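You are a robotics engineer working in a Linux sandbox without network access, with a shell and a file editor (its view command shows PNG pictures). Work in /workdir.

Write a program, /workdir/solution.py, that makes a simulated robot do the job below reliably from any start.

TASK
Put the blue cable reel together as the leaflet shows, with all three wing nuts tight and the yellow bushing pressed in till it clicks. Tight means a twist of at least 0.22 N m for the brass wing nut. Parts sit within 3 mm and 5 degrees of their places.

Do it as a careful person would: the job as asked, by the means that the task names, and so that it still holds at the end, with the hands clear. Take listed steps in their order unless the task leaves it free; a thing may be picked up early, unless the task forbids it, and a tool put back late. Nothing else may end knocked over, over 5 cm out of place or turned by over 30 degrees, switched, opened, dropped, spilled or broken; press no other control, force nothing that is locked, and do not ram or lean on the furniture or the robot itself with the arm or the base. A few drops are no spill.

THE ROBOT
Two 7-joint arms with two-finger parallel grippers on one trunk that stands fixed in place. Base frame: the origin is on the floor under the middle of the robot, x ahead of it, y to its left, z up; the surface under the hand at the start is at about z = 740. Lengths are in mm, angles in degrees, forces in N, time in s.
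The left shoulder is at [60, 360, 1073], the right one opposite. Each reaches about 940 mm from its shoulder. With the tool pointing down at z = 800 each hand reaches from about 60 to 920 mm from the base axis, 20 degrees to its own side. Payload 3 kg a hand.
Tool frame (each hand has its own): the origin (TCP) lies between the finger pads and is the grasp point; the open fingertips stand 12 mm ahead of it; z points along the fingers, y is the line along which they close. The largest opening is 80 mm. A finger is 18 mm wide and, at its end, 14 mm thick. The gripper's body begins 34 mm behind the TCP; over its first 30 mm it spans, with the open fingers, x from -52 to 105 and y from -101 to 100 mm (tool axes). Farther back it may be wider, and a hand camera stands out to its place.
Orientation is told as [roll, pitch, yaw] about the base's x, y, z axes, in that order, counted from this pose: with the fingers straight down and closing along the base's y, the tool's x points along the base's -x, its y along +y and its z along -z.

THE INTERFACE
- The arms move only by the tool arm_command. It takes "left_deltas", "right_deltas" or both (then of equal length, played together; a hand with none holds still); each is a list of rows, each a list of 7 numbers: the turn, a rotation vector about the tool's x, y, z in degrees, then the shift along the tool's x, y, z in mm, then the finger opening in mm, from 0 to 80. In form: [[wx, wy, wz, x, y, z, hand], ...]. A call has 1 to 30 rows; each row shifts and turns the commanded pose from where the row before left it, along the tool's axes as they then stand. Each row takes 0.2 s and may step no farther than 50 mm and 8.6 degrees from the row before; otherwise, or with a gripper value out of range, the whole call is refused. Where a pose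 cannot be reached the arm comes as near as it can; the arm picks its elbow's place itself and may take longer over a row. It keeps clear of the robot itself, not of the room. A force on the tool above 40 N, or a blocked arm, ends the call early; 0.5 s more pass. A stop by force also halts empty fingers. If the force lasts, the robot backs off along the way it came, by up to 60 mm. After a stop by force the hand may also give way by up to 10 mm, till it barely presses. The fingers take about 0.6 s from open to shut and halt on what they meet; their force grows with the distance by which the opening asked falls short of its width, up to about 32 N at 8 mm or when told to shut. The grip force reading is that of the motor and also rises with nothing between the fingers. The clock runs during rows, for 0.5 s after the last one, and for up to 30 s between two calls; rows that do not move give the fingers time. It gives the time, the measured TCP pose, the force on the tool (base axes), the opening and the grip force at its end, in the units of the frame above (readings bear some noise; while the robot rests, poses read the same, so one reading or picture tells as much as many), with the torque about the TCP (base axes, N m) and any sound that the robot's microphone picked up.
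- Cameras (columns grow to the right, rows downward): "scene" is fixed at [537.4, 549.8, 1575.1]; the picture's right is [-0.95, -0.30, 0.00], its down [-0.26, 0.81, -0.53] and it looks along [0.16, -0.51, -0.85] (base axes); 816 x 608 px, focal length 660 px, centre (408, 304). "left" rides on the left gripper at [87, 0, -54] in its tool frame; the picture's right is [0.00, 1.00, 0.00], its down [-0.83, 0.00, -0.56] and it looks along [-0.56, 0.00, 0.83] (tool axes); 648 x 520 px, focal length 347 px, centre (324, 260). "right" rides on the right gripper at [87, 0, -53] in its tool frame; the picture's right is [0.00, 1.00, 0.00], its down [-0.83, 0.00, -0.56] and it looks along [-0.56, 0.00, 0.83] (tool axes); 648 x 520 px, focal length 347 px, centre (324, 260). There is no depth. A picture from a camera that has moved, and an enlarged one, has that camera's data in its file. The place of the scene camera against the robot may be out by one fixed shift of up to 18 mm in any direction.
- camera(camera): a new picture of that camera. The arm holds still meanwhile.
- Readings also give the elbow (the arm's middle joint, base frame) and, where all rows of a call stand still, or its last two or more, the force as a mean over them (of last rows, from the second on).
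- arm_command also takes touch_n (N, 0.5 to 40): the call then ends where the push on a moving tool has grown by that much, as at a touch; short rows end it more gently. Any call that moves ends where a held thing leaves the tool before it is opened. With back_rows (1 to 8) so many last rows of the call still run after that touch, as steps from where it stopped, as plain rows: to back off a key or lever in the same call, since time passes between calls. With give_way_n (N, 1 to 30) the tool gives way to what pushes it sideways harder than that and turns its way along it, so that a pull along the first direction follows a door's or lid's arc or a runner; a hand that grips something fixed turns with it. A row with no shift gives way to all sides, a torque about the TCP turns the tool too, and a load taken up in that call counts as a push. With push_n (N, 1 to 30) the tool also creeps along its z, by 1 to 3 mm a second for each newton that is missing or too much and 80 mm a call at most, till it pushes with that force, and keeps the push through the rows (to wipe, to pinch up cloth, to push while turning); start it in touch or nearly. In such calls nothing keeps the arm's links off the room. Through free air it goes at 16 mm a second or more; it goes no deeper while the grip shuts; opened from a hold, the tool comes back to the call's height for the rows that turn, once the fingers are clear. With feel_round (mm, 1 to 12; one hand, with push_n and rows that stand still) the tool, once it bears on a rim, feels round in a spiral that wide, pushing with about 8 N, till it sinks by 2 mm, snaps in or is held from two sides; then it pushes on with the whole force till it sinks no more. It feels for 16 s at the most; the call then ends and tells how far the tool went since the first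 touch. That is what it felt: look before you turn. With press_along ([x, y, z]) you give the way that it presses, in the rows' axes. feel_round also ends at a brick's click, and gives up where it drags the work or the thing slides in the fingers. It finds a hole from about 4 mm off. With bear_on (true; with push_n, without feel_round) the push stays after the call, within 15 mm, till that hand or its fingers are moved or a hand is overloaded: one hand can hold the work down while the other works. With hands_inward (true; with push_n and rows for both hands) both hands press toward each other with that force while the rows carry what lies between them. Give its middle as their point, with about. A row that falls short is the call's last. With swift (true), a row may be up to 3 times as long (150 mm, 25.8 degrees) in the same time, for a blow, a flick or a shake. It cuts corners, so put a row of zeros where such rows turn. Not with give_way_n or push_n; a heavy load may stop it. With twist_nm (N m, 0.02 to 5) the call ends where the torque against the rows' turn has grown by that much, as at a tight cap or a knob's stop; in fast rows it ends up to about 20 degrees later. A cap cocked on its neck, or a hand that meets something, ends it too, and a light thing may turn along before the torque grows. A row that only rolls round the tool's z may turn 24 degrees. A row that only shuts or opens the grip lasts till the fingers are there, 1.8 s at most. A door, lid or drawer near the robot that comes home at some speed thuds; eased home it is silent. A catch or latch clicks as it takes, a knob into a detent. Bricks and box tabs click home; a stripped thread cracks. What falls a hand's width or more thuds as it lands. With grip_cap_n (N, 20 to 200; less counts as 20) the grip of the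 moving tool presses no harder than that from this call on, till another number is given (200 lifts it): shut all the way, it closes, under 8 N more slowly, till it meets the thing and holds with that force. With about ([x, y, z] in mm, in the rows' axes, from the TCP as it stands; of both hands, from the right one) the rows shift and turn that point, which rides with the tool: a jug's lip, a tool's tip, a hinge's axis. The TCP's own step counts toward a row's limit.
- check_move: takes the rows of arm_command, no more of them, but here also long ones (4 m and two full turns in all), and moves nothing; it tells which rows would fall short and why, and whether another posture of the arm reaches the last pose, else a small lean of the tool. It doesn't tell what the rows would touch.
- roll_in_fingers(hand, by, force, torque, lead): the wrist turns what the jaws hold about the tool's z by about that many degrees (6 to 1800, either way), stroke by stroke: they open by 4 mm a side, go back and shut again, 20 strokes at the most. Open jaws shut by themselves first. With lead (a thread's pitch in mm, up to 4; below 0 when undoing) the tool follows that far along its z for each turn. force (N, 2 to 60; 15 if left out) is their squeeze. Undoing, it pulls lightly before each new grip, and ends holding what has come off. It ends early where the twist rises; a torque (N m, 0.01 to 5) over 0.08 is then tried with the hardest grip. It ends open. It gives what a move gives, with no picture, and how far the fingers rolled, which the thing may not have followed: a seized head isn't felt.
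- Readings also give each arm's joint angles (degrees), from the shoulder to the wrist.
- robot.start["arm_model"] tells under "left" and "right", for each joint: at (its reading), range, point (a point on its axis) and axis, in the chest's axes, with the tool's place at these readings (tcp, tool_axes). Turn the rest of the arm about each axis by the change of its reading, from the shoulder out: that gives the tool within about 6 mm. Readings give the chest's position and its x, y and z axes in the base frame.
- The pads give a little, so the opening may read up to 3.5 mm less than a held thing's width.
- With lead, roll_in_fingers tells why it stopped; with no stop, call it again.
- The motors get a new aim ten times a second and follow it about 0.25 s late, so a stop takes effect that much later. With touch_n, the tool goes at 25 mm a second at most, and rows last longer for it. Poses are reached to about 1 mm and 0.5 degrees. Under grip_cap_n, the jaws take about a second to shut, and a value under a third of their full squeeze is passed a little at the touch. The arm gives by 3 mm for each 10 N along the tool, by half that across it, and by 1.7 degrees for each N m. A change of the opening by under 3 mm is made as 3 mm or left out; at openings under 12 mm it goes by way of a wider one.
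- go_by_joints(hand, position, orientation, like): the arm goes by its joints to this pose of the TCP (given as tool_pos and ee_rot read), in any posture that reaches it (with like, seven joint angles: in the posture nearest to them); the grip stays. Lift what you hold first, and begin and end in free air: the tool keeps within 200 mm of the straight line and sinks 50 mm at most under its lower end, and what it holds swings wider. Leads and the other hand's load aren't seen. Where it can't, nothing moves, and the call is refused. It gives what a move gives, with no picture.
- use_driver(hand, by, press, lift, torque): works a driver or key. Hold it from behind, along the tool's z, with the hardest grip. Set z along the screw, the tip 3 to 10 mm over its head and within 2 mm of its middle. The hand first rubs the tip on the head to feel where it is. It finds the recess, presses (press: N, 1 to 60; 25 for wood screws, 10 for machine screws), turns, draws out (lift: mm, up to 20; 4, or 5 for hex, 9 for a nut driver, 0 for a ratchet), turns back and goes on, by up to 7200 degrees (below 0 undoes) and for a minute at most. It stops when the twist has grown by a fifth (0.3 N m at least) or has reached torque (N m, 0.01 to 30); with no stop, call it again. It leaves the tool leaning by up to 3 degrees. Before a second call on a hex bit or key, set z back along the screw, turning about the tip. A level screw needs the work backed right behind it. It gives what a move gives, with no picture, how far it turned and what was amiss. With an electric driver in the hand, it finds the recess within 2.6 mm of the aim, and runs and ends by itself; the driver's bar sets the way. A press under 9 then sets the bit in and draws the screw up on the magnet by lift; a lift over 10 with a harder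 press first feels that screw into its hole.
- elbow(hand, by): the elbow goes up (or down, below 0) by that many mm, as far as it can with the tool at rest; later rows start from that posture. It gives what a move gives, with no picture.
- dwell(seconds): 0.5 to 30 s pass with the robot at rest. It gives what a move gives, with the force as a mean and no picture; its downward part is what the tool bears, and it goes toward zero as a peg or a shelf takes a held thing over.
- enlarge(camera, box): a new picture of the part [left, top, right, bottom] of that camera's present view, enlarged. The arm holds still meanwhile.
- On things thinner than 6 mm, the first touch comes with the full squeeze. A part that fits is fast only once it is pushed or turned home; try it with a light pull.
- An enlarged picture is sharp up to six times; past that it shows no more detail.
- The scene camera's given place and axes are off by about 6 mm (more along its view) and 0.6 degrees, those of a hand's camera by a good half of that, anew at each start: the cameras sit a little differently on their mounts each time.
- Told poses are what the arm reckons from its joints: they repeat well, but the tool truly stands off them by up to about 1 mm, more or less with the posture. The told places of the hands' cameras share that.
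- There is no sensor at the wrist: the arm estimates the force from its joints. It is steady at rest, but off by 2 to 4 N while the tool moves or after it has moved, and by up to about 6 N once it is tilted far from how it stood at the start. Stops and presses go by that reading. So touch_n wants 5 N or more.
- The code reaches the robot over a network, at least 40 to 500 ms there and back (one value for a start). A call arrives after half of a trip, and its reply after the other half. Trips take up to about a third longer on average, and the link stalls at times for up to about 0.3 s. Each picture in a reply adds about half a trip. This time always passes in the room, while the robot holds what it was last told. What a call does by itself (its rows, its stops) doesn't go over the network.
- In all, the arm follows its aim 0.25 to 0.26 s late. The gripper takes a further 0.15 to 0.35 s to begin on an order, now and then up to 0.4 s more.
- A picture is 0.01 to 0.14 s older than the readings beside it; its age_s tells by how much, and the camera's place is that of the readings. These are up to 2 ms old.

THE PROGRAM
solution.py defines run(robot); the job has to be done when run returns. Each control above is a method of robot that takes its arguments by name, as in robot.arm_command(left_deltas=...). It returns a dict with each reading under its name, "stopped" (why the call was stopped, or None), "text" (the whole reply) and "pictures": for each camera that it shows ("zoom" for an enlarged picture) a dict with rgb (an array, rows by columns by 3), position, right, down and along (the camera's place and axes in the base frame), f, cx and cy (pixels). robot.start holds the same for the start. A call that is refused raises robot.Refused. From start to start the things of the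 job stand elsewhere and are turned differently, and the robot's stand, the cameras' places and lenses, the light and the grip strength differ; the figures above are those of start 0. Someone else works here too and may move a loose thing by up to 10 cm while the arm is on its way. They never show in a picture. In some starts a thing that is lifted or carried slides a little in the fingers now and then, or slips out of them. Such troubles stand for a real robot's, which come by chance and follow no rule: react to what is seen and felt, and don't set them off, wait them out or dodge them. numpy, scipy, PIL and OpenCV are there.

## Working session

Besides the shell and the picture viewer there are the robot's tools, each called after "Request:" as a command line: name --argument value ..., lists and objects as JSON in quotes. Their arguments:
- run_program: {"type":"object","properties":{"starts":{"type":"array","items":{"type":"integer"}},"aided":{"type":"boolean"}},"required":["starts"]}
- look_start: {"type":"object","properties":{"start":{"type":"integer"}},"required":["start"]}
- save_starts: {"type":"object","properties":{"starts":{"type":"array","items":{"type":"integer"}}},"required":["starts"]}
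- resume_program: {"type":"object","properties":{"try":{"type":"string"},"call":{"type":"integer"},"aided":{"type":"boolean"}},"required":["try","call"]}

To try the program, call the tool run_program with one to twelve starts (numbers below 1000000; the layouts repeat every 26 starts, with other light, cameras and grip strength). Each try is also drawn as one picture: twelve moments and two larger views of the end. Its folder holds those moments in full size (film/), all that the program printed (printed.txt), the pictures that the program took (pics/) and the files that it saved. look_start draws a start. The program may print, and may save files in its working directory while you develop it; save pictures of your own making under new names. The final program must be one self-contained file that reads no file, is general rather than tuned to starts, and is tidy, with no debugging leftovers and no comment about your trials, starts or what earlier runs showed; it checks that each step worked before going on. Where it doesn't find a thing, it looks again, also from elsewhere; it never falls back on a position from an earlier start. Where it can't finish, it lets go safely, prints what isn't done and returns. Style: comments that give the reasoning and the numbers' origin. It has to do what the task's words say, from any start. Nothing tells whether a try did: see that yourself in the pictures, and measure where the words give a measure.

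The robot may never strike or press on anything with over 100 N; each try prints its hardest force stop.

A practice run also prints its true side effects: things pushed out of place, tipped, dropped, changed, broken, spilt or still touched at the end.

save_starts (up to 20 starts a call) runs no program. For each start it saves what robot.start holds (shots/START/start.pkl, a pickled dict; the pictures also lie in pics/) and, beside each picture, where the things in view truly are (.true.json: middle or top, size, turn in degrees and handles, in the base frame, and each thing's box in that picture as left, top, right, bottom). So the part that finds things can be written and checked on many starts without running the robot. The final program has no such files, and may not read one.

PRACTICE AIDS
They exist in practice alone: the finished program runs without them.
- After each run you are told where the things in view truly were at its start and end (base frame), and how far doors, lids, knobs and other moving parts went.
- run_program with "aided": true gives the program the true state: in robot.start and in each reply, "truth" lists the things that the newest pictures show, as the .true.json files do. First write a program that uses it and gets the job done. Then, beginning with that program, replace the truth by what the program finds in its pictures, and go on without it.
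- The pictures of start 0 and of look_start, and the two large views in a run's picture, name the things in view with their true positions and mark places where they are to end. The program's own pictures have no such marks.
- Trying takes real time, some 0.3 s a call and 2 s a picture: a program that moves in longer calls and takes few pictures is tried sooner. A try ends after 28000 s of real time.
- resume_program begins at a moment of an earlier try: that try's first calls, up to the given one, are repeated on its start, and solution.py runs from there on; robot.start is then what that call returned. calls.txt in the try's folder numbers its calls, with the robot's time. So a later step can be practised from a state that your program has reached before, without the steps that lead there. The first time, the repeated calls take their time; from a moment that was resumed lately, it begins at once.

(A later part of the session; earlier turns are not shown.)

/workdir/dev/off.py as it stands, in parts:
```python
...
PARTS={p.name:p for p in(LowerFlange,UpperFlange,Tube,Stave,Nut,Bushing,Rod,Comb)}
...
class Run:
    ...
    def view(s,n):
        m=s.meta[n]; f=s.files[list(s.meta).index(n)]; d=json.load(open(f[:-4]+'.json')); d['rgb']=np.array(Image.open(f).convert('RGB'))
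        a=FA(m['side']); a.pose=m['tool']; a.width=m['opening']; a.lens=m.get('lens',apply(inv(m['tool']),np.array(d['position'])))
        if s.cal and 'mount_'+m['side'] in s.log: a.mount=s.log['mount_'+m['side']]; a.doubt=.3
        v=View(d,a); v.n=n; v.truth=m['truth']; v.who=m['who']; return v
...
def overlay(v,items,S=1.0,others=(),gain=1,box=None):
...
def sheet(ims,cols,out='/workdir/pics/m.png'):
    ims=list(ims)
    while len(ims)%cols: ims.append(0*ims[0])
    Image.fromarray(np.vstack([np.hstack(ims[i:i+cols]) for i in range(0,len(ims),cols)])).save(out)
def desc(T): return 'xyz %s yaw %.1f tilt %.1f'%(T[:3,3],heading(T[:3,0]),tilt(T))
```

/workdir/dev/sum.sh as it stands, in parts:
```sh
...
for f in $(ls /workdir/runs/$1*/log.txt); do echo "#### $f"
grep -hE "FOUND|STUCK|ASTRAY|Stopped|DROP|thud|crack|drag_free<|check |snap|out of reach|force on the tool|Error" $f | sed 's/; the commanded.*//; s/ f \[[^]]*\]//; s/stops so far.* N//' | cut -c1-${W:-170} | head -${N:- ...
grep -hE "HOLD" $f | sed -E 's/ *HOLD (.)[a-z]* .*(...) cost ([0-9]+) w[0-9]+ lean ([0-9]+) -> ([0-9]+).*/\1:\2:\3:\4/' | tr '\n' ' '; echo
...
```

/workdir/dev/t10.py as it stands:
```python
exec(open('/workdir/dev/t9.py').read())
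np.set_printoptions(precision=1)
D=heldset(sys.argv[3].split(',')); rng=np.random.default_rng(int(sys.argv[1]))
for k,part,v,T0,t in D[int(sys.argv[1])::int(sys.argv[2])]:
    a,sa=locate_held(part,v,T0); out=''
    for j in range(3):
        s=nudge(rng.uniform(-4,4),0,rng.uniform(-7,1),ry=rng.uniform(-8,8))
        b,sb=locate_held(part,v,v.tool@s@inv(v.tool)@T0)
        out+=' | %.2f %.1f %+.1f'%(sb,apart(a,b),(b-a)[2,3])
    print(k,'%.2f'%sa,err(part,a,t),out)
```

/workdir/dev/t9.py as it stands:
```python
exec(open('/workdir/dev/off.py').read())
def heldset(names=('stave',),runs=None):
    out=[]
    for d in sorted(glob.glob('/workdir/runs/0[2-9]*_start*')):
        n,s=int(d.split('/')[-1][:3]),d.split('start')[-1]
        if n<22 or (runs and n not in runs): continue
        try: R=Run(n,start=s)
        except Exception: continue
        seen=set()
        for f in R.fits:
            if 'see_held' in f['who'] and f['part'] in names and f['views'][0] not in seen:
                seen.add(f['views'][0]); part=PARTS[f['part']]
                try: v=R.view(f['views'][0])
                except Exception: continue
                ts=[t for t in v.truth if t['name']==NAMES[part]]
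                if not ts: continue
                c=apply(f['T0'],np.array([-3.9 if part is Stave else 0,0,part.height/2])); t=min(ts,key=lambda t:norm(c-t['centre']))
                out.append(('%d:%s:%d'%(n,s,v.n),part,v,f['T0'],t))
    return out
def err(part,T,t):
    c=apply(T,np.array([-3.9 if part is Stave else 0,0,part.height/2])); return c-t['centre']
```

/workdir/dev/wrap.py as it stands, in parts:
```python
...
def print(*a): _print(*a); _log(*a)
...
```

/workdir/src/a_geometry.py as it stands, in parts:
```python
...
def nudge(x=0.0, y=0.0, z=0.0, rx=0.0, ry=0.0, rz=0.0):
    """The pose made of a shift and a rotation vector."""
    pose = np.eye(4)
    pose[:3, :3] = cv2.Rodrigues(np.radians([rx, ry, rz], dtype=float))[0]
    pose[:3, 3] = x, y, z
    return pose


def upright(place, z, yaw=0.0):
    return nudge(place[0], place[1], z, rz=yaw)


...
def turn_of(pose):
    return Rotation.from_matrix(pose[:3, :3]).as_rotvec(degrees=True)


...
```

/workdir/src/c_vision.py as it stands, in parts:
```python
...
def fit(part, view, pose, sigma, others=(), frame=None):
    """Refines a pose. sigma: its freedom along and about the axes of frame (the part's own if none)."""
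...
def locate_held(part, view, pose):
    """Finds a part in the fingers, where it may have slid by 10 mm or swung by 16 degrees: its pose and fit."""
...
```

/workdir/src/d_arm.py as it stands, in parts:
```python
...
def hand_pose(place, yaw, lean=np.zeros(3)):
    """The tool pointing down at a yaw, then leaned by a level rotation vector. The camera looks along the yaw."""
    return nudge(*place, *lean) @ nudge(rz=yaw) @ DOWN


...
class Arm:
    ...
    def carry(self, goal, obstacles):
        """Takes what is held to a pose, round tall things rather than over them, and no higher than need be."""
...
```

```bash
cd /workdir && (python3 dev/t10.py 0 2 "axle tube,upper flange,wing nut,bushing" > /tmp/o0 & python3 dev/t10.py 1 2 "axle tube,upper flange,wing nut,bushing" > /tmp/o1; wait); sort -V /tmp/o0 /tmp/o1;  awk '/== STATE 260/,/== STATE 309/' runs/040_start5/log.txt | grep -vE "is_seated.* 0\.[6-9]|is_seated.* 1\.00|look_round|^      all" | sed 's/; the commanded.*//; s/ g [0-9.]* q7.* r[0-9]*//' | cut -c1-200 | head -40
```

```text
26:4:51 0.92 [-0.1  0.1  0.2]  | 0.92 0.0 +0.0 | 0.92 0.0 +0.0 | 0.91 0.2 +0.1
26:4:213 0.99 [-1.3  1.  -0. ]  | 1.00 0.1 +0.0 | 1.00 0.1 +0.0 | 1.00 0.1 +0.0
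26:4:235 0.62 [-2.8  0.8 -0.8]  | 0.65 4.2 +2.7 | 0.54 8.2 +4.9 | 0.65 0.6 +0.6
27:4:14 0.74 [-2.6  0.3 -1.4]  | 0.42 12.7 +8.1 | 0.58 0.8 -0.5 | 0.45 9.3 +5.9
27:4:80 0.67 [ 1.3 -0.3 -1.2]  | 0.65 4.6 +2.8 | 0.49 3.2 -1.3 | 0.49 3.0 -1.1
27:4:148 0.56 [ 0.6 -0.3 -0.1]  | 0.42 9.2 +5.5 | 0.42 6.1 +3.6 | 0.54 4.0 -5.1
27:4:213 0.98 [-0.9  0.8  0. ]  | 0.98 0.1 -0.1 | 0.98 0.0 +0.0 | 0.98 0.1 -0.0
29:4:13 0.96 [-1.2  1.2  0.1]  | 0.96 0.0 -0.0 | 0.96 0.0 +0.0 | 0.96 0.1 -0.0
34:4:61 0.65 [-2.7  0.1 -1.1]  | 0.69 2.2 +1.4 | 0.49 7.6 +4.8 | 0.46 11.2 +7.6
34:4:131 0.56 [-0.5 -0.4  0.2]  | 0.58 1.2 +0.4 | 0.58 3.0 +1.8 | 0.52 5.0 +3.0
34:4:208 0.51 [-0.2 -0.2  0.5]  | 0.50 2.2 +1.1 | 0.55 0.3 -0.4 | 0.50 0.1 -0.8
34:4:281 0.98 [-0.4  2.7 -1.1]  | 0.98 0.0 +0.0 | 0.98 2.9 +1.5 | 0.98 2.7 +1.5
34:4:287 1.00 [-1.   1.   0.2]  | 1.00 0.1 +0.0 | 1.00 0.0 +0.0 | 1.00 0.0 +0.0
36:4:15 0.60 [-0.5  0.6  0.7]  | 0.45 10.8 +7.0 | 0.61 5.0 +2.6 | 0.49 12.1 +7.8
37:1:63 0.91 [-0.5  0.3 -0.3]  | 0.91 0.0 +0.0 | 0.91 0.0 +0.0 | 0.91 0.0 +0.0
37:1:219 1.00 [-0.5  1.   0.2]  | 1.00 0.1 +0.0 | 1.00 0.1 +0.0 | 1.00 0.1 +0.0
37:1:242 0.73 [-2.2 -1.7 -1.5]  | 0.70 0.3 -0.2 | 0.58 4.2 +2.5 | 0.59 4.9 +3.0
37:1:311 0.68 [ 0.2 -0.3 -0.1]  | 0.56 2.3 +1.6 | 0.62 3.3 +2.0 | 0.55 5.9 +4.3
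37:1:380 0.78 [ 2.   0.6 -0.4]  | 0.81 0.9 -0.6 | 0.69 2.3 +1.8 | 0.79 1.1 -0.8
37:1:448 0.92 [-0.8  0.2  0.2]  | 0.96 0.3 -0.2 | 0.92 0.0 +0.0 | 0.96 0.1 -0.1
37:1:454 0.91 [-0.5 -0.3  1.1]  | 0.91 0.1 -0.1 | 0.93 0.0 +0.0 | 0.93 0.1 +0.0
37:1:460 0.91 [-1.   0.4  0.5]  | 0.89 0.4 -0.2 | 0.89 0.4 -0.2 | 0.91 0.1 +0.0
37:1:466 0.93 [-1.4 -0.3  0.8]  | 0.93 0.4 -0.2 | 0.96 0.4 -0.2 | 0.91 0.2 -0.0
37:1:472 0.91 [-1.3  0.1  1. ]  | 0.89 0.2 +0.1 | 0.89 0.0 +0.0 | 0.91 0.1 -0.0
38:2:70 1.00 [-0.8 -0.7 -0.1]  | 1.00 0.0 +0.0 | 1.00 0.0 +0.0 | 1.00 0.0 +0.0
38:2:225 1.00 [0.2 1.8 0.4]  | 1.00 0.1 +0.1 | 1.00 0.1 +0.1 | 1.00 0.1 +0.1
38:2:248 0.69 [-3.   0.  -0.9]  | 0.52 5.5 +3.5 | 0.50 5.7 +3.7 | 0.52 2.1 +1.3
38:2:317 0.29 [ 1.5 -0.3 -0.1]  | 0.25 6.4 +4.2 | 0.29 1.9 +1.4 | 0.27 5.1 +3.3
38:2:386 0.50 [ 0.1 -0.2  0.7]  | 0.58 1.6 -2.3 | 0.47 3.4 +0.4 | 0.58 1.1 -0.4
38:2:454 0.88 [-0.4  1.2  0.7]  | 0.91 0.7 +0.5 | 0.90 2.5 -1.1 | 0.85 0.2 +0.0
40:5:53 0.97 [ 0.4 -0.6 -0. ]  | 0.96 0.0 -0.0 | 0.97 0.0 -0.0 | 0.97 0.0 -0.0
40:5:275 0.99 [0.3 0.  0.1]  | 0.99 0.1 +0.0 | 0.99 0.0 -0.0 | 0.99 0.0 -0.0
40:5:281 0.99 [ 0.3  0.1 -0.5]  | 0.99 0.0 +0.0 | 1.00 0.0 +0.0 | 1.00 0.0 +0.0
40:5:287 0.99 [1.2 0.4 0.6]  | 0.96 0.1 -0.0 | 1.00 0.0 +0.0 | 0.99 0.0 +0.0
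40:5:293 0.99 [0.9 0.4 0.3]  | 0.99 0.0 -0.0 | 0.99 0.0 -0.0 | 1.00 0.1 +0.0
40:5:299 0.99 [0.2 0.7 0.6]  | 0.99 0.0 -0.0 | 0.99 0.0 -0.0 | 0.99 0.0 -0.0
40:5:305 0.99 [1.2 0.7 0.7]  | 1.00 0.1 +0.0 | 0.99 0.0 +0.0 | 0.99 0.0 +0.0
40:5:340 0.99 [ 0.4  0.7 -0. ]  | 0.99 0.2 +0.1 | 0.97 0.1 +0.1 | 0.99 0.1 +0.0
40:5:381 0.72 [-2.4 -0.7 -1. ]  | 0.65 0.5 -0.5 | 0.70 2.2 +1.4 | 0.65 3.8 +1.7
40:5:450 0.71 [ 0.5 -0.5  0.2]  | 0.65 2.0 +0.5 | 0.72 1.4 +0.7 | 0.68 1.0 -0.7
40:7:52 0.98 [-0.2  0.7  0. ]  | 0.98 0.0 -0.0 | 0.99 0.0 -0.0 | 0.98 0.1 -0.1
40:7:247 0.97 [0.2 0.3 0.4]  | 0.99 0.0 +0.0 | 1.00 0.0 +0.0 | 0.99 0.0 +0.0
40:7:270 0.65 [-1.1 -0.2  0.3]  | 0.56 2.0 -3.1 | 0.57 1.4 -2.4 | 0.55 0.3 -1.3
40:7:414 0.68 [-0.8 -0.   0.1]  | 0.75 0.6 -0.4 | 0.72 0.9 +0.5 | 0.62 2.5 +0.9
40:7:483 0.74 [0.2 1.  0.1]  | 0.68 1.2 -0.2 | 0.70 1.5 +0.5 | 0.67 3.0 +2.1
40:7:551 0.98 [-0.5  0.8  1. ]  | 1.00 0.7 +0.4 | 1.00 0.8 +0.4 | 1.00 0.8 +0.5
== STATE 260 fit_stave
261 l park<arm_on [479.7 399.3 999.7] y-0.1 l0.2 f [ 0.9 -0.6  0.9] m0.03 w 19.0 
262 r look_at_reel<fit_upper_flange [660.5   5.5 976.7] y0.1 l0.3 f [ 0.9 -1.8 -0.5] m-0.12 w 79.9 
    fit locate<see_reel lower flange [263] 0.94 [701.2   5.2 739.9] y-88.4 t0.0 ERR [ 1.2  0.2 -0.1] y-0.4 truetilt 0 
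    HOLD right upper flange cost 0 w45 lean 0 -> 0 [701.2   5.2 836. ] y31.6 t0.0
266 r grip<take [ 796.8 -286.2  930.2] y58.2 l0.1 f [ 0.9 -1.5 -0.6] m-0.05 w 70.1 
267 r grip<take [ 797.5 -286.   801.6] y58.2 l0.1 f [ 0.3 -0.6 -1.2] m0.00 w 70.1 
    fit locate<grip upper flange [268] 1.00 [ 798.5 -289.5  740. ] y28.2 t0.0 ERR [0.5 0.5 0.5] y-0.8 truetilt 0 
269 r grip<take [ 798.6 -288.5  790.2] y58.2 l0.1 f [-0.5 -1.3 -0.1] m0.04 w 70.1 
270 r grip<take [ 797.7 -289.6  769.7] y58.1 l0.1 f [ 0.5 -1.5 -0.8] m-0.01 w 70.1 
271 r grip<take [ 798.6 -289.3  768.9] y58.2 l0.0 f [ 0.5 -1.  -0.2] m-0.01 w 44.9 
272 r grip<take [ 797.7 -289.2  774.8] y58.1 l0.1 f [ 1.4 -0.9 -4.9] m-0.08 w 44.9 
273 r carry<bring [701.1   4.9 896.5] y61.8 l0.1 f [ 0.2 -1.3 -3.6] m0.05 w 44.9 
274 r bring<insert [701.5   5.1 897.3] y61.8 l0.1 f [ 0.7 -1.4 -4.1] m0.10 w 44.9 
    fit see_held<bring upper flange [275] 0.99 [701.3   5.1 868.6] y32.0 t0.3 ERR [0.3 0.  0.1] y-0.0 truetilt 0 inhand [ 0.1  0.2 28.7] [ 0.  -0.2 -0.2]
276 r lower<insert [701.5   5.2 897.1] y61.3 l0.1 f [ 0.7 -0.4 -4.7] m0.19 w 44.9 
277 r lower<insert [701.9   5.2 888.2] y61.3 l0.1 f [-0.7 -0.9 -4.8] m0.14 w 44.9 
278 r lower<insert [701.9   5.9 883.7] y61.3 l0.1 f [ 0.1 -1.1 -3.7] m-0.06 w 44.9ow 4 (right hand): touch
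279 r insert<fit_upper_flange [701.7   5.3 896.2] y61.3 l0.1 f [ 0.3 -2.4 -4.9] m-0.09 w 44.9 
280 r bring<insert [701.7   5.4 896.7] y61.8 l0.4 f [-0.3 -0.8 -4.3] m-0.13 w 44.9 
    fit see_held<bring upper flange [281] 0.99 [701.2   5.  868. ] y31.9 t0.6 ERR [ 0.3  0.1 -0.5] y-0.1 truetilt 0 inhand [ 0.4  0.1 28.7] [0.  0.5 0. ]
282 r lower<insert [701.9   5.5 896.8] y61.8 l0.1 f [-0.4 -0.2 -4.5] m-0.14 w 44.9 
283 r lower<insert [701.5   5.2 887.8] y61.8 l0.1 f [ 0.6 -0.7 -3.7] m0.08 w 44.9 
284 r lower<insert [701.6   5.5 883.8] y61.8 l0.1 f [-0.4  0.8 -4.3] m0.00 w 44.9ow 4 (right hand): touch
285 r insert<fit_upper_flange [701.8   4.9 896.6] y61.8 l0.1 f [ 0.6 -1.4 -4.5] m-0.07 w 44.9 
286 r bring<insert [701.5   5.4 896.6] y61.3 l0.5 f [ 0.8 -1.3 -4.1] m-0.02 w 44.9 
    fit see_held<bring upper flange [287] 0.99 [701.1   5.4 868.1] y31.4 t0.4 ERR [1.2 0.4 0.6] y-0.6 truetilt 0 inhand [ 0.3  0.1 28.5] [-0.  -0.1 -0. ]
288 r lower<insert [702.3   6.  896.2] y61.3 l0.5 f [ 0.1 -0.2 -5.4] m-0.01 w 44.9 
289 r lower<insert [702.5   6.1 887.6] y61.3 l0.5 f [ 0.2 -1.9 -4.7] m0.09 w 44.9 
290 r lower<insert [702.6   5.9 883.7] y61.2 l0.3 f [ 1.2 -1.7 -3.8] m0.07 w 44.9ow 4 (right hand): touch
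291 r insert<fit_upper_flange [702.2   5.7 896.7] y61.2 l0.4 f [-0.5 -1.  -4.3] m-0.18 w 44.9 
292 r bring<insert [701.3   5.6 896.4] y61.6 l0.1 f [ 0.3 -0.4 -4.8] m-0.08 w 44.9 
    fit see_held<bring upper flange [293] 0.99 [700.8   5.3 867.8] y31.7 t0.4 ERR [0.9 0.4 0.3] y-0.3 truetilt 0 inhand [ 0.5  0.2 28.6] [-0.   0.3  0. ]
294 r lower<insert [700.7   6.6 895.7] y61.6 l0.2 f [ 0.2 -0.2 -4.9] m-0.03 w 44.9 
295 r lower<insert [701.1   6.5 887.6] y61.6 l0.2 f [ 1.1 -0.2 -5.1] m0.07 w 44.9 
296 r lower<insert [700.9   7.1 883.9] y61.6 l0.5 f [-0.1 -1.1 -2.4] m-0.01 w 44.9ow 4 (right hand): touch
297 r insert<fit_upper_flange [700.4   6.8 896.3] y61.6 l0.5 f [ 0.1 -1.3 -4.1] m0.00 w 44.9 
298 r bring<insert [701.5   4.9 896.7] y61.6 l0.5 f [-0.1 -0.7 -4.6] m0.01 w 44.9 
    fit see_held<bring upper flange [299] 0.99 [701.2   4.7 868.1] y31.7 t0.2 ERR [0.2 0.7 0.6] y-0.3 truetilt 0 inhand [ 0.6  0.2 28.6] [0.  0.1 0. ]
300 r lower<insert [700.3   3.9 895.9] y61.6 l0.5 f [ 0.5 -0.8 -3.7] m0.12 w 44.9 
```

```bash
cd /workdir && awk '/== STATE 325/,/== STATE 348/' runs/040_start5/log.txt | grep -E "fit |lower<" | sed 's/; the commanded.*//; s/ g [0-9.]* q7.* r[0-9]*//' | cut -c1-200; grep -E "CAL" runs/040*/log.txt | cut -c1-200; cat > /tmp/a.py <<'E'
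exec(open('/workdir/dev/off.py').read())
R=Run(40,start='5')
for n in (263,275,287,299,305,325,340):
    if n in R.meta: print(n,[(t['name'][:5],t['centre'],t['yaw']) for t in R.meta[n]['truth'] if 'flange' in t['name']])
ims=[]
for n in (263,275):
    f=[f for f in R.fits if f['views']==[n]][-1]
    ims.append(overlay(R.view(n),[(PARTS[f['part']],f['T'])],S=1.05,others=[(PARTS[p],q) for p,q in f['others']]))
sheet(ims,2)
E
python3 /tmp/a.py
```

```text
    fit locate<see_reel lower flange [327] 0.89 [698.7  13.9 740. ] y-89.1 t0.0 ERR [ 0.7 -0.1  0. ] y-1.1 truetilt 0 
    fit locate<grip upper flange [332] 1.00 [ 765.1 -359.8  739.9] y31.7 t0.0 ERR [1.1 0.2 0.4] y-0.3 truetilt 0 
    fit see_held<bring upper flange [340] 0.99 [698.4  13.6 867.5] y30.7 t0.3 ERR [ 0.4  0.7 -0. ] y-0.3 truetilt 0 inhand [ 0.3  0.3 29.6] [-0.   0.2  0.2]
341 r lower<insert [698.8  13.8 897.1] y60.9 l0.1 f [ 2.2 -1.8 -5.1] m-0.07 w 44.9 
342 r lower<insert [698.9  13.6 888. ] y60.9 l0.1 f [-0.1 -1.5 -5. ] m0.18 w 44.9 
343 r lower<insert [699.2  14.3 866.2] y61.0 l0.2 f [ 1.5  0.  -3.5] m0.13 w 44.9ow 8 (right hand): touch
    fit locate<see_reel upper flange [348] 0.83 [699.   14.  835.6] y31.0 t0.0 ERR [ 1.  -0.  -0.9] y0.0 truetilt 0 
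    fit is_seated<check_reel upper flange [348] 0.84 [699.6  13.6 835.4] y30.1 t0.3 ERR [ 1.7 -0.5 -1.1] y-0.9 truetilt 0 
runs/040_start5/log.txt:    CAL right 0.90 [-1.2 -3.2  1.7] [0.09, -0.33, -0.05] [715.9   4.8 740. ] y15.3 t0.0 ERR [ 0.9 -0.2  0. ] y-0.7 truetilt 0
runs/040_start5/log.txt:    CAL left 0.91 [ 0.5  2.4 -0.6] [0.01, -0.25, -0.24] [715.3   4.6 740. ] y16.0 t0.0 ERR [ 0.3 -0.4  0. ] y-0.0 truetilt 0
runs/040_start7/log.txt:    CAL right 0.86 [-1.   3.1  6. ] [0.27, 0.07, -0.01] [720.3  -1.4 740. ] y34.6 t0.0 ERR [0.3 0.6 0. ] y0.6 truetilt 0
runs/040_start7/log.txt:    CAL left 0.90 [-0.   1.8 -2.2] [0.1, -0.54, -0.41] [719.4  -0.9 740. ] y33.8 t0.0 ERR [-0.6  1.1  0. ] y-0.2 truetilt 0
263 [('lower', [700.0, 5.0, 801.0], 152.0), ('upper', [798.0, -290.0, 755.0], -91.0)]
275 [('lower', [698.0, 14.0, 801.0], 152.0), ('upper', [701.0, 5.0, 884.0], -88.0)]
287 [('lower', [698.0, 14.0, 801.0], 152.0), ('upper', [700.0, 5.0, 883.0], -88.0)]
299 [('lower', [698.0, 14.0, 801.0], 152.0), ('upper', [701.0, 4.0, 883.0], -88.0)]
305 [('lower', [698.0, 14.0, 801.0], 152.0), ('upper', [700.0, 4.0, 883.0], -88.0)]
325 [('lower', [698.0, 14.0, 801.0], 152.0), ('upper', [764.0, -360.0, 755.0], -88.0)]
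340 [('lower', [698.0, 14.0, 801.0], 152.0), ('upper', [698.0, 13.0, 883.0], -89.0)]
```

View /workdir/pics/m.png

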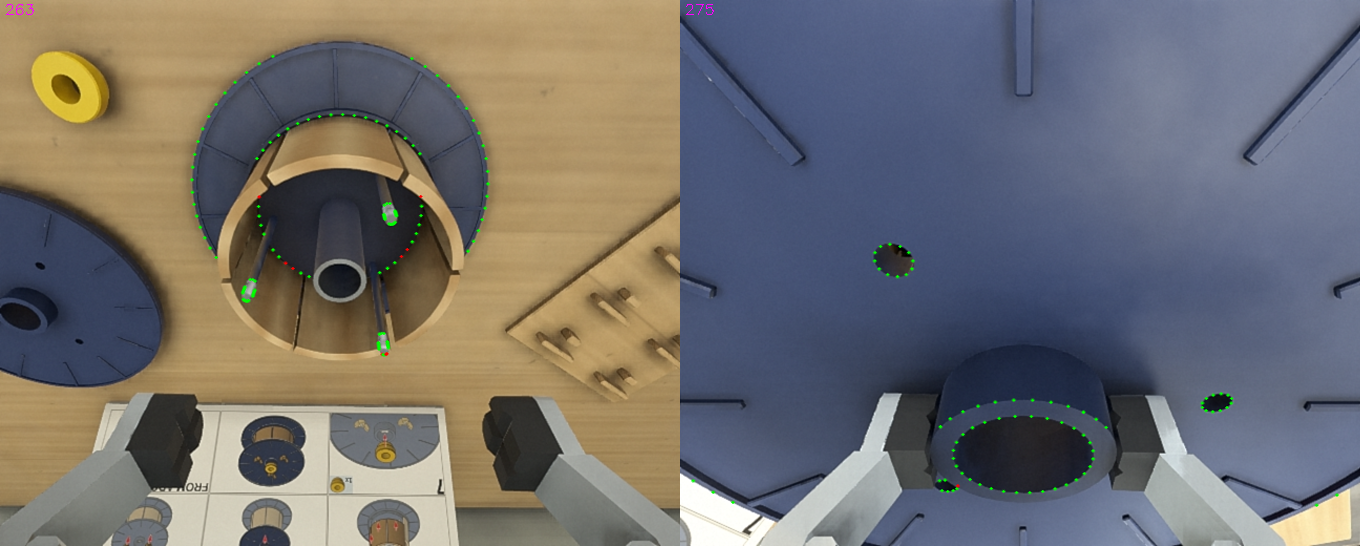

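```bash
cd /workdir && cat > /tmp/a.py <<'E'
exec(open('/workdir/dev/off.py').read())
R=Run(40,start='5'); st=R.log['states'][260]
P=PARTS; reel=upright((701.2,5.2),740,-88.4)
obst=[(LowerFlange,reel)]+[(P[p],reel@q) for p,q in st['fitted']]+[(P[p],q) for p,q in st['loose'] if p!='upper flange']
a=Arm.__new__(Arm); a.outward=-1; a.shoulder=nudge(60,-360,1073); a.width=44.9
a.aim=hand_pose((797.7,-289.2,774.8),58.1); a.thing=type('T',(),dict(part=UpperFlange)); a.held=inv(a.aim)@upright((798,-289.4),746,28.2)
a.go=lambda *g,**k: print(*[desc(x) for x in g],sep='\n')
a.carry(upright((701.2,5.2),868,31.6),obst)
E
python3 /tmp/a.py; grep -n "^27[1-4]" runs/040_start5/calls.txt | cut -c1-200; sed -n '/^27[2-6]/p' runs/040_start5/calls.txt | cut -c1-300; ls runs/040_start5
```

```text
xyz [ 797.7 -289.2  774.8] yaw -121.9 tilt 0.0
xyz [ 797.7 -289.2  774.8] yaw -121.9 tilt 0.0
xyz [ 750.6  -200.99  774.8 ] yaw -121.9 tilt 0.0
xyz [ 750.6  -200.99  889.8 ] yaw -121.9 tilt 0.0
xyz [ 750.6  -200.99  889.8 ] yaw -121.9 tilt 0.0
xyz [702.07 -39.6  889.8 ] yaw -118.5 tilt 0.0
xyz [702.07 -39.6  896.8 ] yaw -118.5 tilt 0.0
xyz [702.07 -39.6  896.8 ] yaw -118.5 tilt 0.0
xyz [700.89   5.38 896.8 ] yaw -118.5 tilt 0.0
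271:271 499.2 s arm_command
272:272 500.4 s arm_command
273:273 507.0 s arm_command
274:274 508.2 s arm_command
272 500.4 s arm_command
273 507.0 s arm_command
274 508.2 s arm_command
275 508.5 s camera
276 509.8 s arm_command
calls.txt
film
film.png
log.pkl
log.txt
pics
printed.txt
solution.py
```

```bash
cd /workdir && cat > /tmp/a.py <<'E'
exec(open('/workdir/dev/t9.py').read())
np.set_printoptions(precision=1)
D=heldset(('wing nut',)); ims=[]
for k,part,v,T0,t in D:
    tool=v.tool
    a,sa=fit(part,v,T0,(0.5,0.3,0.5,0.3,0.7,2),frame=tool); b,sb=locate_held(part,v,T0)
    print(k,err(part,T0,t),'%.2f'%sa,err(part,a,t),'%.2f'%sb,err(part,b,t),'inhand',(inv(tool)@T0)[:3,3],(inv(tool)@b)[:3,3],turn_of(inv(tool)@b@inv(T0)@tool))
    if k in('26:4:235','38:2:248','38:2:317','40:5:381'):
        ims+=[overlay(v,[(part,q)],S=2.2,box=(250,290,400,470)) for q in(a,b)]
sheet(ims,4)
E
python3 /tmp/a.py
```

```text
26:4:235 [-0.4  0.1  0.5] 0.56 [-0.7  0.8  0.7] 0.62 [-2.8  0.8 -0.8] inhand [-0.9 -0.  15.3] [-3.1 -1.2 16.6] [ 0.1 -0.1  1.4]
27:4:14 [-0.5 -0.6 -0.1] 0.43 [-0.7  0.1 -0. ] 0.74 [-2.6  0.3 -1.4] inhand [ 0.5  0.  15.8] [-1.4 -1.3 17.1] [ 0.  -0.3 -1.3]
27:4:80 [-0.5 -0.3 -0.3] 0.57 [-0.2 -0.5 -0.2] 0.67 [ 1.3 -0.3 -1.2] inhand [ 0.2 -0.  15.7] [-1.5 -0.4 16.6] [0.4 0.1 0.7]
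27:4:148 [0.6 0.2 0.1] 0.56 [ 0.6 -0.3 -0.1] 0.56 [ 0.6 -0.3 -0.1] inhand [ 0.2 -0.  16.1] [ 0.3 -0.5 16.3] [0.  0.1 1.1]
34:4:61 [-1.6 -0.9 -0. ] 0.54 [-1.5 -0.1 -0.3] 0.65 [-2.7  0.1 -1.1] inhand [-0.3 -0.  15.1] [-1.1 -1.2 16.2] [0.3 0.2 0.8]
34:4:131 [-0.8 -0.1  0. ] 0.56 [-0.5 -0.4  0.2] 0.56 [-0.5 -0.4  0.2] inhand [-0.1 -0.  15.8] [-0.3 -0.3 15.6] [0.1 0.  1.1]
34:4:208 [-0.2 -0.   0.6] 0.51 [-0.2 -0.2  0.5] 0.51 [-0.2 -0.2  0.5] inhand [ 0.6  0.  15.5] [ 0.6 -0.2 15.6] [0.1 0.  0.6]
36:4:15 [-0.1 -0.   0.4] 0.60 [-0.5  0.6  0.7] 0.60 [-0.5  0.6  0.7] inhand [-0.5 -0.  15.8] [-0.8 -0.7 15.5] [ 0.1 -0.1  2.6]
37:1:242 [-0.3 -0.3 -0.1] 0.51 [-0.2 -0.8 -0.1] 0.73 [-2.2 -1.7 -1.5] inhand [-0.5 -0.  15.3] [-2.5  1.  16.7] [-0.3  0.6 -0.4]
37:1:311 [ 0.  -0.4 -0.2] 0.68 [ 0.2 -0.3 -0.1] 0.68 [ 0.2 -0.3 -0.1] inhand [-0.5  0.  15.3] [-0.6  0.1 15.2] [0.  0.  0.7]
37:1:380 [0.2 0.4 0.7] 0.68 [0.4 0.3 0.7] 0.78 [ 2.   0.6 -0.4] inhand [ 0.1 -0.  15.4] [-1.7 -0.  16.5] [-0.3  0.4  0.1]
38:2:248 [-0.9  0.3  0.2] 0.55 [-1.   0.3  0.3] 0.69 [-3.   0.  -0.9] inhand [-0.4  0.  15.9] [-2.6 -0.1 17. ] [-0.1 -0.4  1.4]
38:2:317 [ 0.2 -0.3  0.5] 0.21 [ 0.4 -0.3  0.7] 0.29 [ 1.5 -0.3 -0.1] inhand [ 0.4 -0.  15.4] [-0.3 -0.2 16. ] [-0.2  4.  -1.6]
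38:2:386 [-0.1  0.   0.6] 0.50 [ 0.1 -0.2  0.7] 0.50 [ 0.1 -0.2  0.7] inhand [ 0.4 -0.  15.8] [ 0.2 -0.2 15.7] [-0.  -0.1 -0.2]
40:5:381 [-0.3 -0.   0.5] 0.62 [-0.3 -0.1  0.4] 0.72 [-2.4 -0.7 -1. ] inhand [-0.   0.  15.7] [-2.3  0.3 17.2] [-0.1 -0.4  0.2]
40:5:450 [ 0.4 -0.5  0.2] 0.71 [ 0.5 -0.5  0.2] 0.71 [ 0.5 -0.5  0.2] inhand [-0.3  0.  15.4] [-0.5 -0.  15.4] [0.  0.1 0.3]
40:7:270 [-1.  -0.2  0.4] 0.65 [-1.1 -0.2  0.3] 0.65 [-1.1 -0.2  0.3] inhand [-0.1 -0.  15.7] [-0.2 -0.  15.8] [ 0.   0.1 -1.6]
40:7:414 [-0.8 -0.5  0.1] 0.68 [-0.8 -0.   0.1] 0.68 [-0.8 -0.   0.1] inhand [ 0.2 -0.  15.5] [ 0.1  0.4 15.5] [-0.  0.  0.]
40:7:483 [0.5 0.5 0.4] 0.74 [0.2 1.  0.1] 0.74 [0.2 1.  0.1] inhand [ 0.8 -0.  16.2] [ 1.   0.6 16.5] [-0.1  0.1 -2.1]
```

View /workdir/pics/m.png

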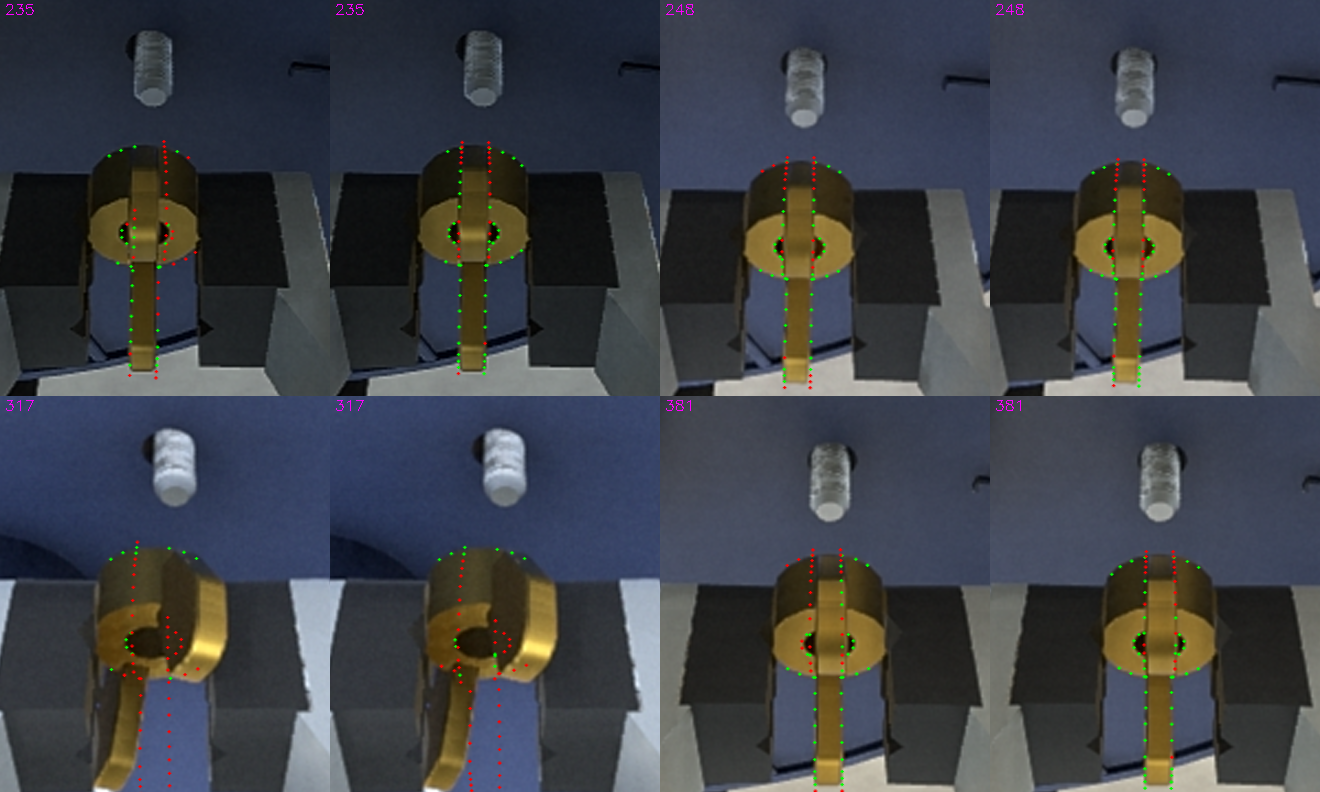

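```bash
cd /workdir && sed -n '/^302 /,/^326 /p' runs/038_start2/log.txt | grep -v TRUE | sed 's/; the commanded.*//; s/ g [0-9.]* q7.* r[0-9]*//' | cut -c1-200
```

```text
302 r park<arm_on [ 479.1 -399.2 1001.1] y-0.4 l0.2 f [-0.1  1.5  0.2] m-0.09 w 24.4 
303 l look_at_reel<fit_nut [667.7   5.2 973.7] y0.1 l0.1 f [-1.4  1.  -1.4] m-0.22 w 0.0 
    fit locate<see_reel upper flange [304] 0.64 [707.5   2.6 835.7] y31.8 t0.0 ERR [-0.5  0.6  0.2] y0.8 truetilt 0 
    fit locate<see_reel upper flange [304] 0.71 [708.    1.3 835.6] y33.4 t0.0 ERR [ 0.  -0.7  0.1] y2.4 truetilt 0 
    HOLD left wing nut cost 0 w14 lean 0 -> 0 [659.8  25.5 851. ] y11.0 t0.0
307 l grip<take [651.9 289.5 930.5] y-71.4 l0.3 f [-1.9  1.5 -0.6] m-0.05 w 30.0 
308 l grip<take [651.9 290.  787.9] y-71.4 l0.1 f [-0.5  2.3  0.6] m-0.19 w 30.0 
    fit locate<grip wing nut [309] 0.72 [653.4 289.3 739.9] y-71.6 t0.0 ERR [0.4 0.3 0.4] y1.4 truetilt 0 
310 l grip<take [653.4 289.2 776.4] y-71.3 l0.2 f [-2.   1.9  0.3] m-0.23 w 30.0 
311 l grip<take [653.1 288.7 755.4] y-71.3 l0.1 f [-0.4  2.2 -1.3] m-0.14 w 30.0 
312 l grip<take [653.  288.7 755.4] y-71.8 l0.2 f [-0.4  2.  -0.2] m-0.14 w 13.9 
313 l grip<take [653.4 288.8 761.6] y-71.8 l0.1 f [-1.5  1.7 -0.9] m-0.24 w 13.9 
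315 l carry<bring [659.8  25.9 891.9] y10.7 l0.4 f [-0.9  1.7 -0.2] m-0.14 w 13.0 
316 l bring<start_nut [659.6  25.8 893.4] y11.1 l0.4 f [-0.3  0.6 -1.4] m-0.17 w 13.0 
    fit see_held<bring wing nut [317] 0.21 [659.3  25.6 878.2] y12.0 t0.3 ERR [ 0.4 -0.3  0.7] y23.0 truetilt 0 inhand [ 0.2 -0.1 15.2] [ 0.  -0.  -0.9]
    fit see_held<bring wing nut [317] 0.25 [657.   25.1 879.7] y11.7 t4.7 ERR [-1.2 -0.7  2.2] y22.7 truetilt 0 inhand [ 2.6 -0.1 13.7] [-0.1  0.5 -0.6]
    fit see_reel<bring upper flange [317] 0.59 [708.2   1.9 836. ] y33.4 t0.0 ERR [ 0.2 -0.1  0.5] y2.4 truetilt 0 
    fit locate<start_nut tie rod [317] 0.06 [660.8  25.1 740. ] y11.0 t0.0  
    fit locate<start_nut tie rod [317] 1.00 [659.4  28.4 740. ] y11.0 t0.0  
318 l lower<start_nut [659.3  28.6 893.2] y11.2 l0.4 f [-1.1  1.4 -1.1] m-0.21 w 13.0 
319 l lower<start_nut [659.   28.3 880.6] y11.1 l0.4 f [-1.1  2.9 -1.2] m-0.06 w 13.0 
320 l lower<start_nut [660.2  28.9 872.4] y11.2 l0.4 f [0.  1.4 0.3] m0.02 w 13.0ow 4 (left hand): touch
321 l start_nut<fit_nut [658.5  28.5 871.7] y-169.1 l0.5 f [-2.   2.8  2.6] m-0.05 w 13.0 
322 l screw_down<fit_nut [658.5  28.4 870.7] y-169.2 l0.9 f [-1.4  0.9  0.3] m0.01 w 22.1 
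323 l screw_down<fit_nut [658.7  27.7 871.9] y-174.9 l0.5 f [-2.2  1.7 -0.3] m-0.12 w 18.1 
324 l wind_back<screw_down [659.2  28.7 872.4] y5.2 l0.1 f [-2.2  2.  -0.3] m-0.09 w 18.1 
325 l screw_down<fit_nut [658.7  28.4 872.4] y154.6 l0.0 f [-1.3  1.1  0.2] m0.00 w 18.3 
326 l wind_back<screw_down [658.7  28.2 872.7] y5.0 l0.1 f [-1.7  1.9 -0.8] m-0.03 w 18.1 
```

```bash
cd /workdir && awk '/== STATE 154/,/== STATE 188/' runs/040_start7/log.txt | grep -vE "is_seated.* 0\.[6-9]|is_seated.* 1\.00|look_round|^      all|grip<take" | sed 's/; the commanded.*//; s/ g [0-9.]* q7.* r[0-9]*//' | cut -c1-200 | head -30; grep -h "see_reel<bring lower\|locate<see_reel lower" runs/040_start7/log.txt | awk '{print $5,$6}' | tr '\n' ' '
```

```text
== STATE 154 fit_stave
    HOLD left stave cost 0 w7 lean 0 -> 0 [746.7  59.1 748. ] y58.2 t0.0
    fit locate<grip stave [159] 0.90 [796.1 380.6 747.9] y31.0 t0.0 ERR [-0.3  0.6  0.4] y-0.0 truetilt 0 
164 l carry<bring [758.5  76.  860.7] y-31.7 l0.2 f [-0.3  0.3 -0.8] m-0.04 w 7.4 
165 l bring<insert [757.4  75.  856.7] y-31.7 l0.2 f [-0.5 -0.8  0.2] m0.03 w 7.4 
    fit see_held<bring stave [166] 0.77 [757.1  75.1 765.4] y58.1 t0.4 ERR [ 0.3  0.  -0.1] y-0.9 truetilt 0 inhand [ 0.5  0.3 91.3] [ 0.2 -0.1  0.2]
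    fit see_held<bring stave [166] 0.94 [758.2  74.5 761.2] y59.0 t1.4 ERR [ 2.4 -1.1 -4.3] y0.0 truetilt 0 inhand [-0.8  0.4 95.5] [ 0.2 -0.8 -0.7]
    fit see_reel<bring lower flange [166] 0.94 [709.5  -1.7 740.3] y-91.8 t0.0 ERR [-0.5  0.3  0.3] y0.2 truetilt 0 
167 l lower<insert [744.4  60.1 858.9] y-32.7 l1.2 f [ 0.4  0.4 -1.6] m-0.01 w 7.4 
168 l lower<insert [744.1  59.7 855.2] y-32.7 l1.5 f [ 0.4 -0.9  0. ] m0.01 w 7.4 
169 l lower<insert [744.7  59.4 845.8] y-32.7 l1.5 f [-0.5  0.4  0.6] m-0.06 w 7.4ow 5 (left hand): touch
171 l fit_stave<g [675.   60.4 847.6] y28.9 l1.5 f [2.5 1.3 1.5] m-0.17 w 7.4 
172 l let_go<fit_stave [674.4  59.9 846.7] y28.9 l1.5 f [ 0.8 -0.4  0.2] m0.04 w 19.4 
173 l let_go<fit_stave [674.2  59.7 868.8] y28.9 l1.5 f [-0.3 -0.1 -1.3] m-0.12 w 19.4 
174 l look_at_reel<check_reel [674.   59.7 929.6] y28.9 l1.5 f [-0.2 -1.  -1.1] m-0.12 w 19.4 
175 l look_at_reel<check_reel [672.6   1.1 974.5] y0.3 l0.0 f [-0.1  0.5 -0.7] m-0.07 w 19.4 
    fit locate<see_reel lower flange [176] 0.08 [712.1  -0.4 740. ] y-31.2 t0.0 ERR [ 7.1  3.6 -0. ] y8.8 truetilt 0 
    fit locate<see_reel lower flange [176] 0.80 [704.   -3.8 739.8] y-40.0 t0.0 ERR [-1.   0.2 -0.2] y-0.0 truetilt 0 
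    fit is_seated<check_reel stave [176] 0.49 [679.5  63.8 748.5] y108.9 t0.7 ERR [-0.8 -2.9 -2. ] y-3.1 truetilt 7 
177 l look_at_reel<check_reel [690.6  33.8 974.6] y-69.8 l0.1 f [-1.6 -1.1 -0.7] m0.04 w 19.4 
    fit locate<see_reel lower flange [178] 0.96 [704.4  -3.3 740.1] y-39.7 t0.0 ERR [-0.6  0.7  0.1] y0.3 truetilt 0 
    fit is_seated<check_reel stave [178] 0.43 [679.1  62.7 748.5] y111.0 t1.7 ERR [-1.2 -2.7 -1.9] y-1.0 truetilt 7 
179 l look_at_reel<check_reel [734.9  21.8 974.3] y-140.0 l0.2 f [-1.1  0.1 -1.3] m0.12 w 19.4 
    fit locate<see_reel lower flange [180] 0.94 [704.6  -3.9 740. ] y-39.8 t0.0 ERR [-0.4  0.1  0. ] y0.2 truetilt 0 
    fit is_seated<check_reel stave [180] 0.57 [681.   65.1 747. ] y111.1 t1.0 ERR [ 2.2 -1.6 -3.5] y-0.9 truetilt 7 
    FOUND stave [676.4  62.  750.4] y112.5 t6.7 z2 0.99 xup -0.07 ERR [-0.5  0.3 -0.1] y0.5 truetilt 7
== STATE 188 fit_stave
[11] 0.92 [14] 0.95 [22] 0.93 [25] 0.90 [27] 0.87 [29] 0.93 [31] 0.87 [34] 0.92 [36] 0.95 [38] 0.94 [40] 0.88 [52] 0.77 [60] 0.87 [72] 0.71 [82] 0.87 [94] 0.73 [100] 0.75 [110] 0.87 [122] 0.89 [132] 0.86 [144] 0.68 [154] 0.85 [166] 0.94 [176] 0.08 [176] 0.80 [178] 0.96 [180] 0.94 [200] 0.64 [210] 0.90 [222] 0.85 [232] 0.87 [235] 0.92 
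```

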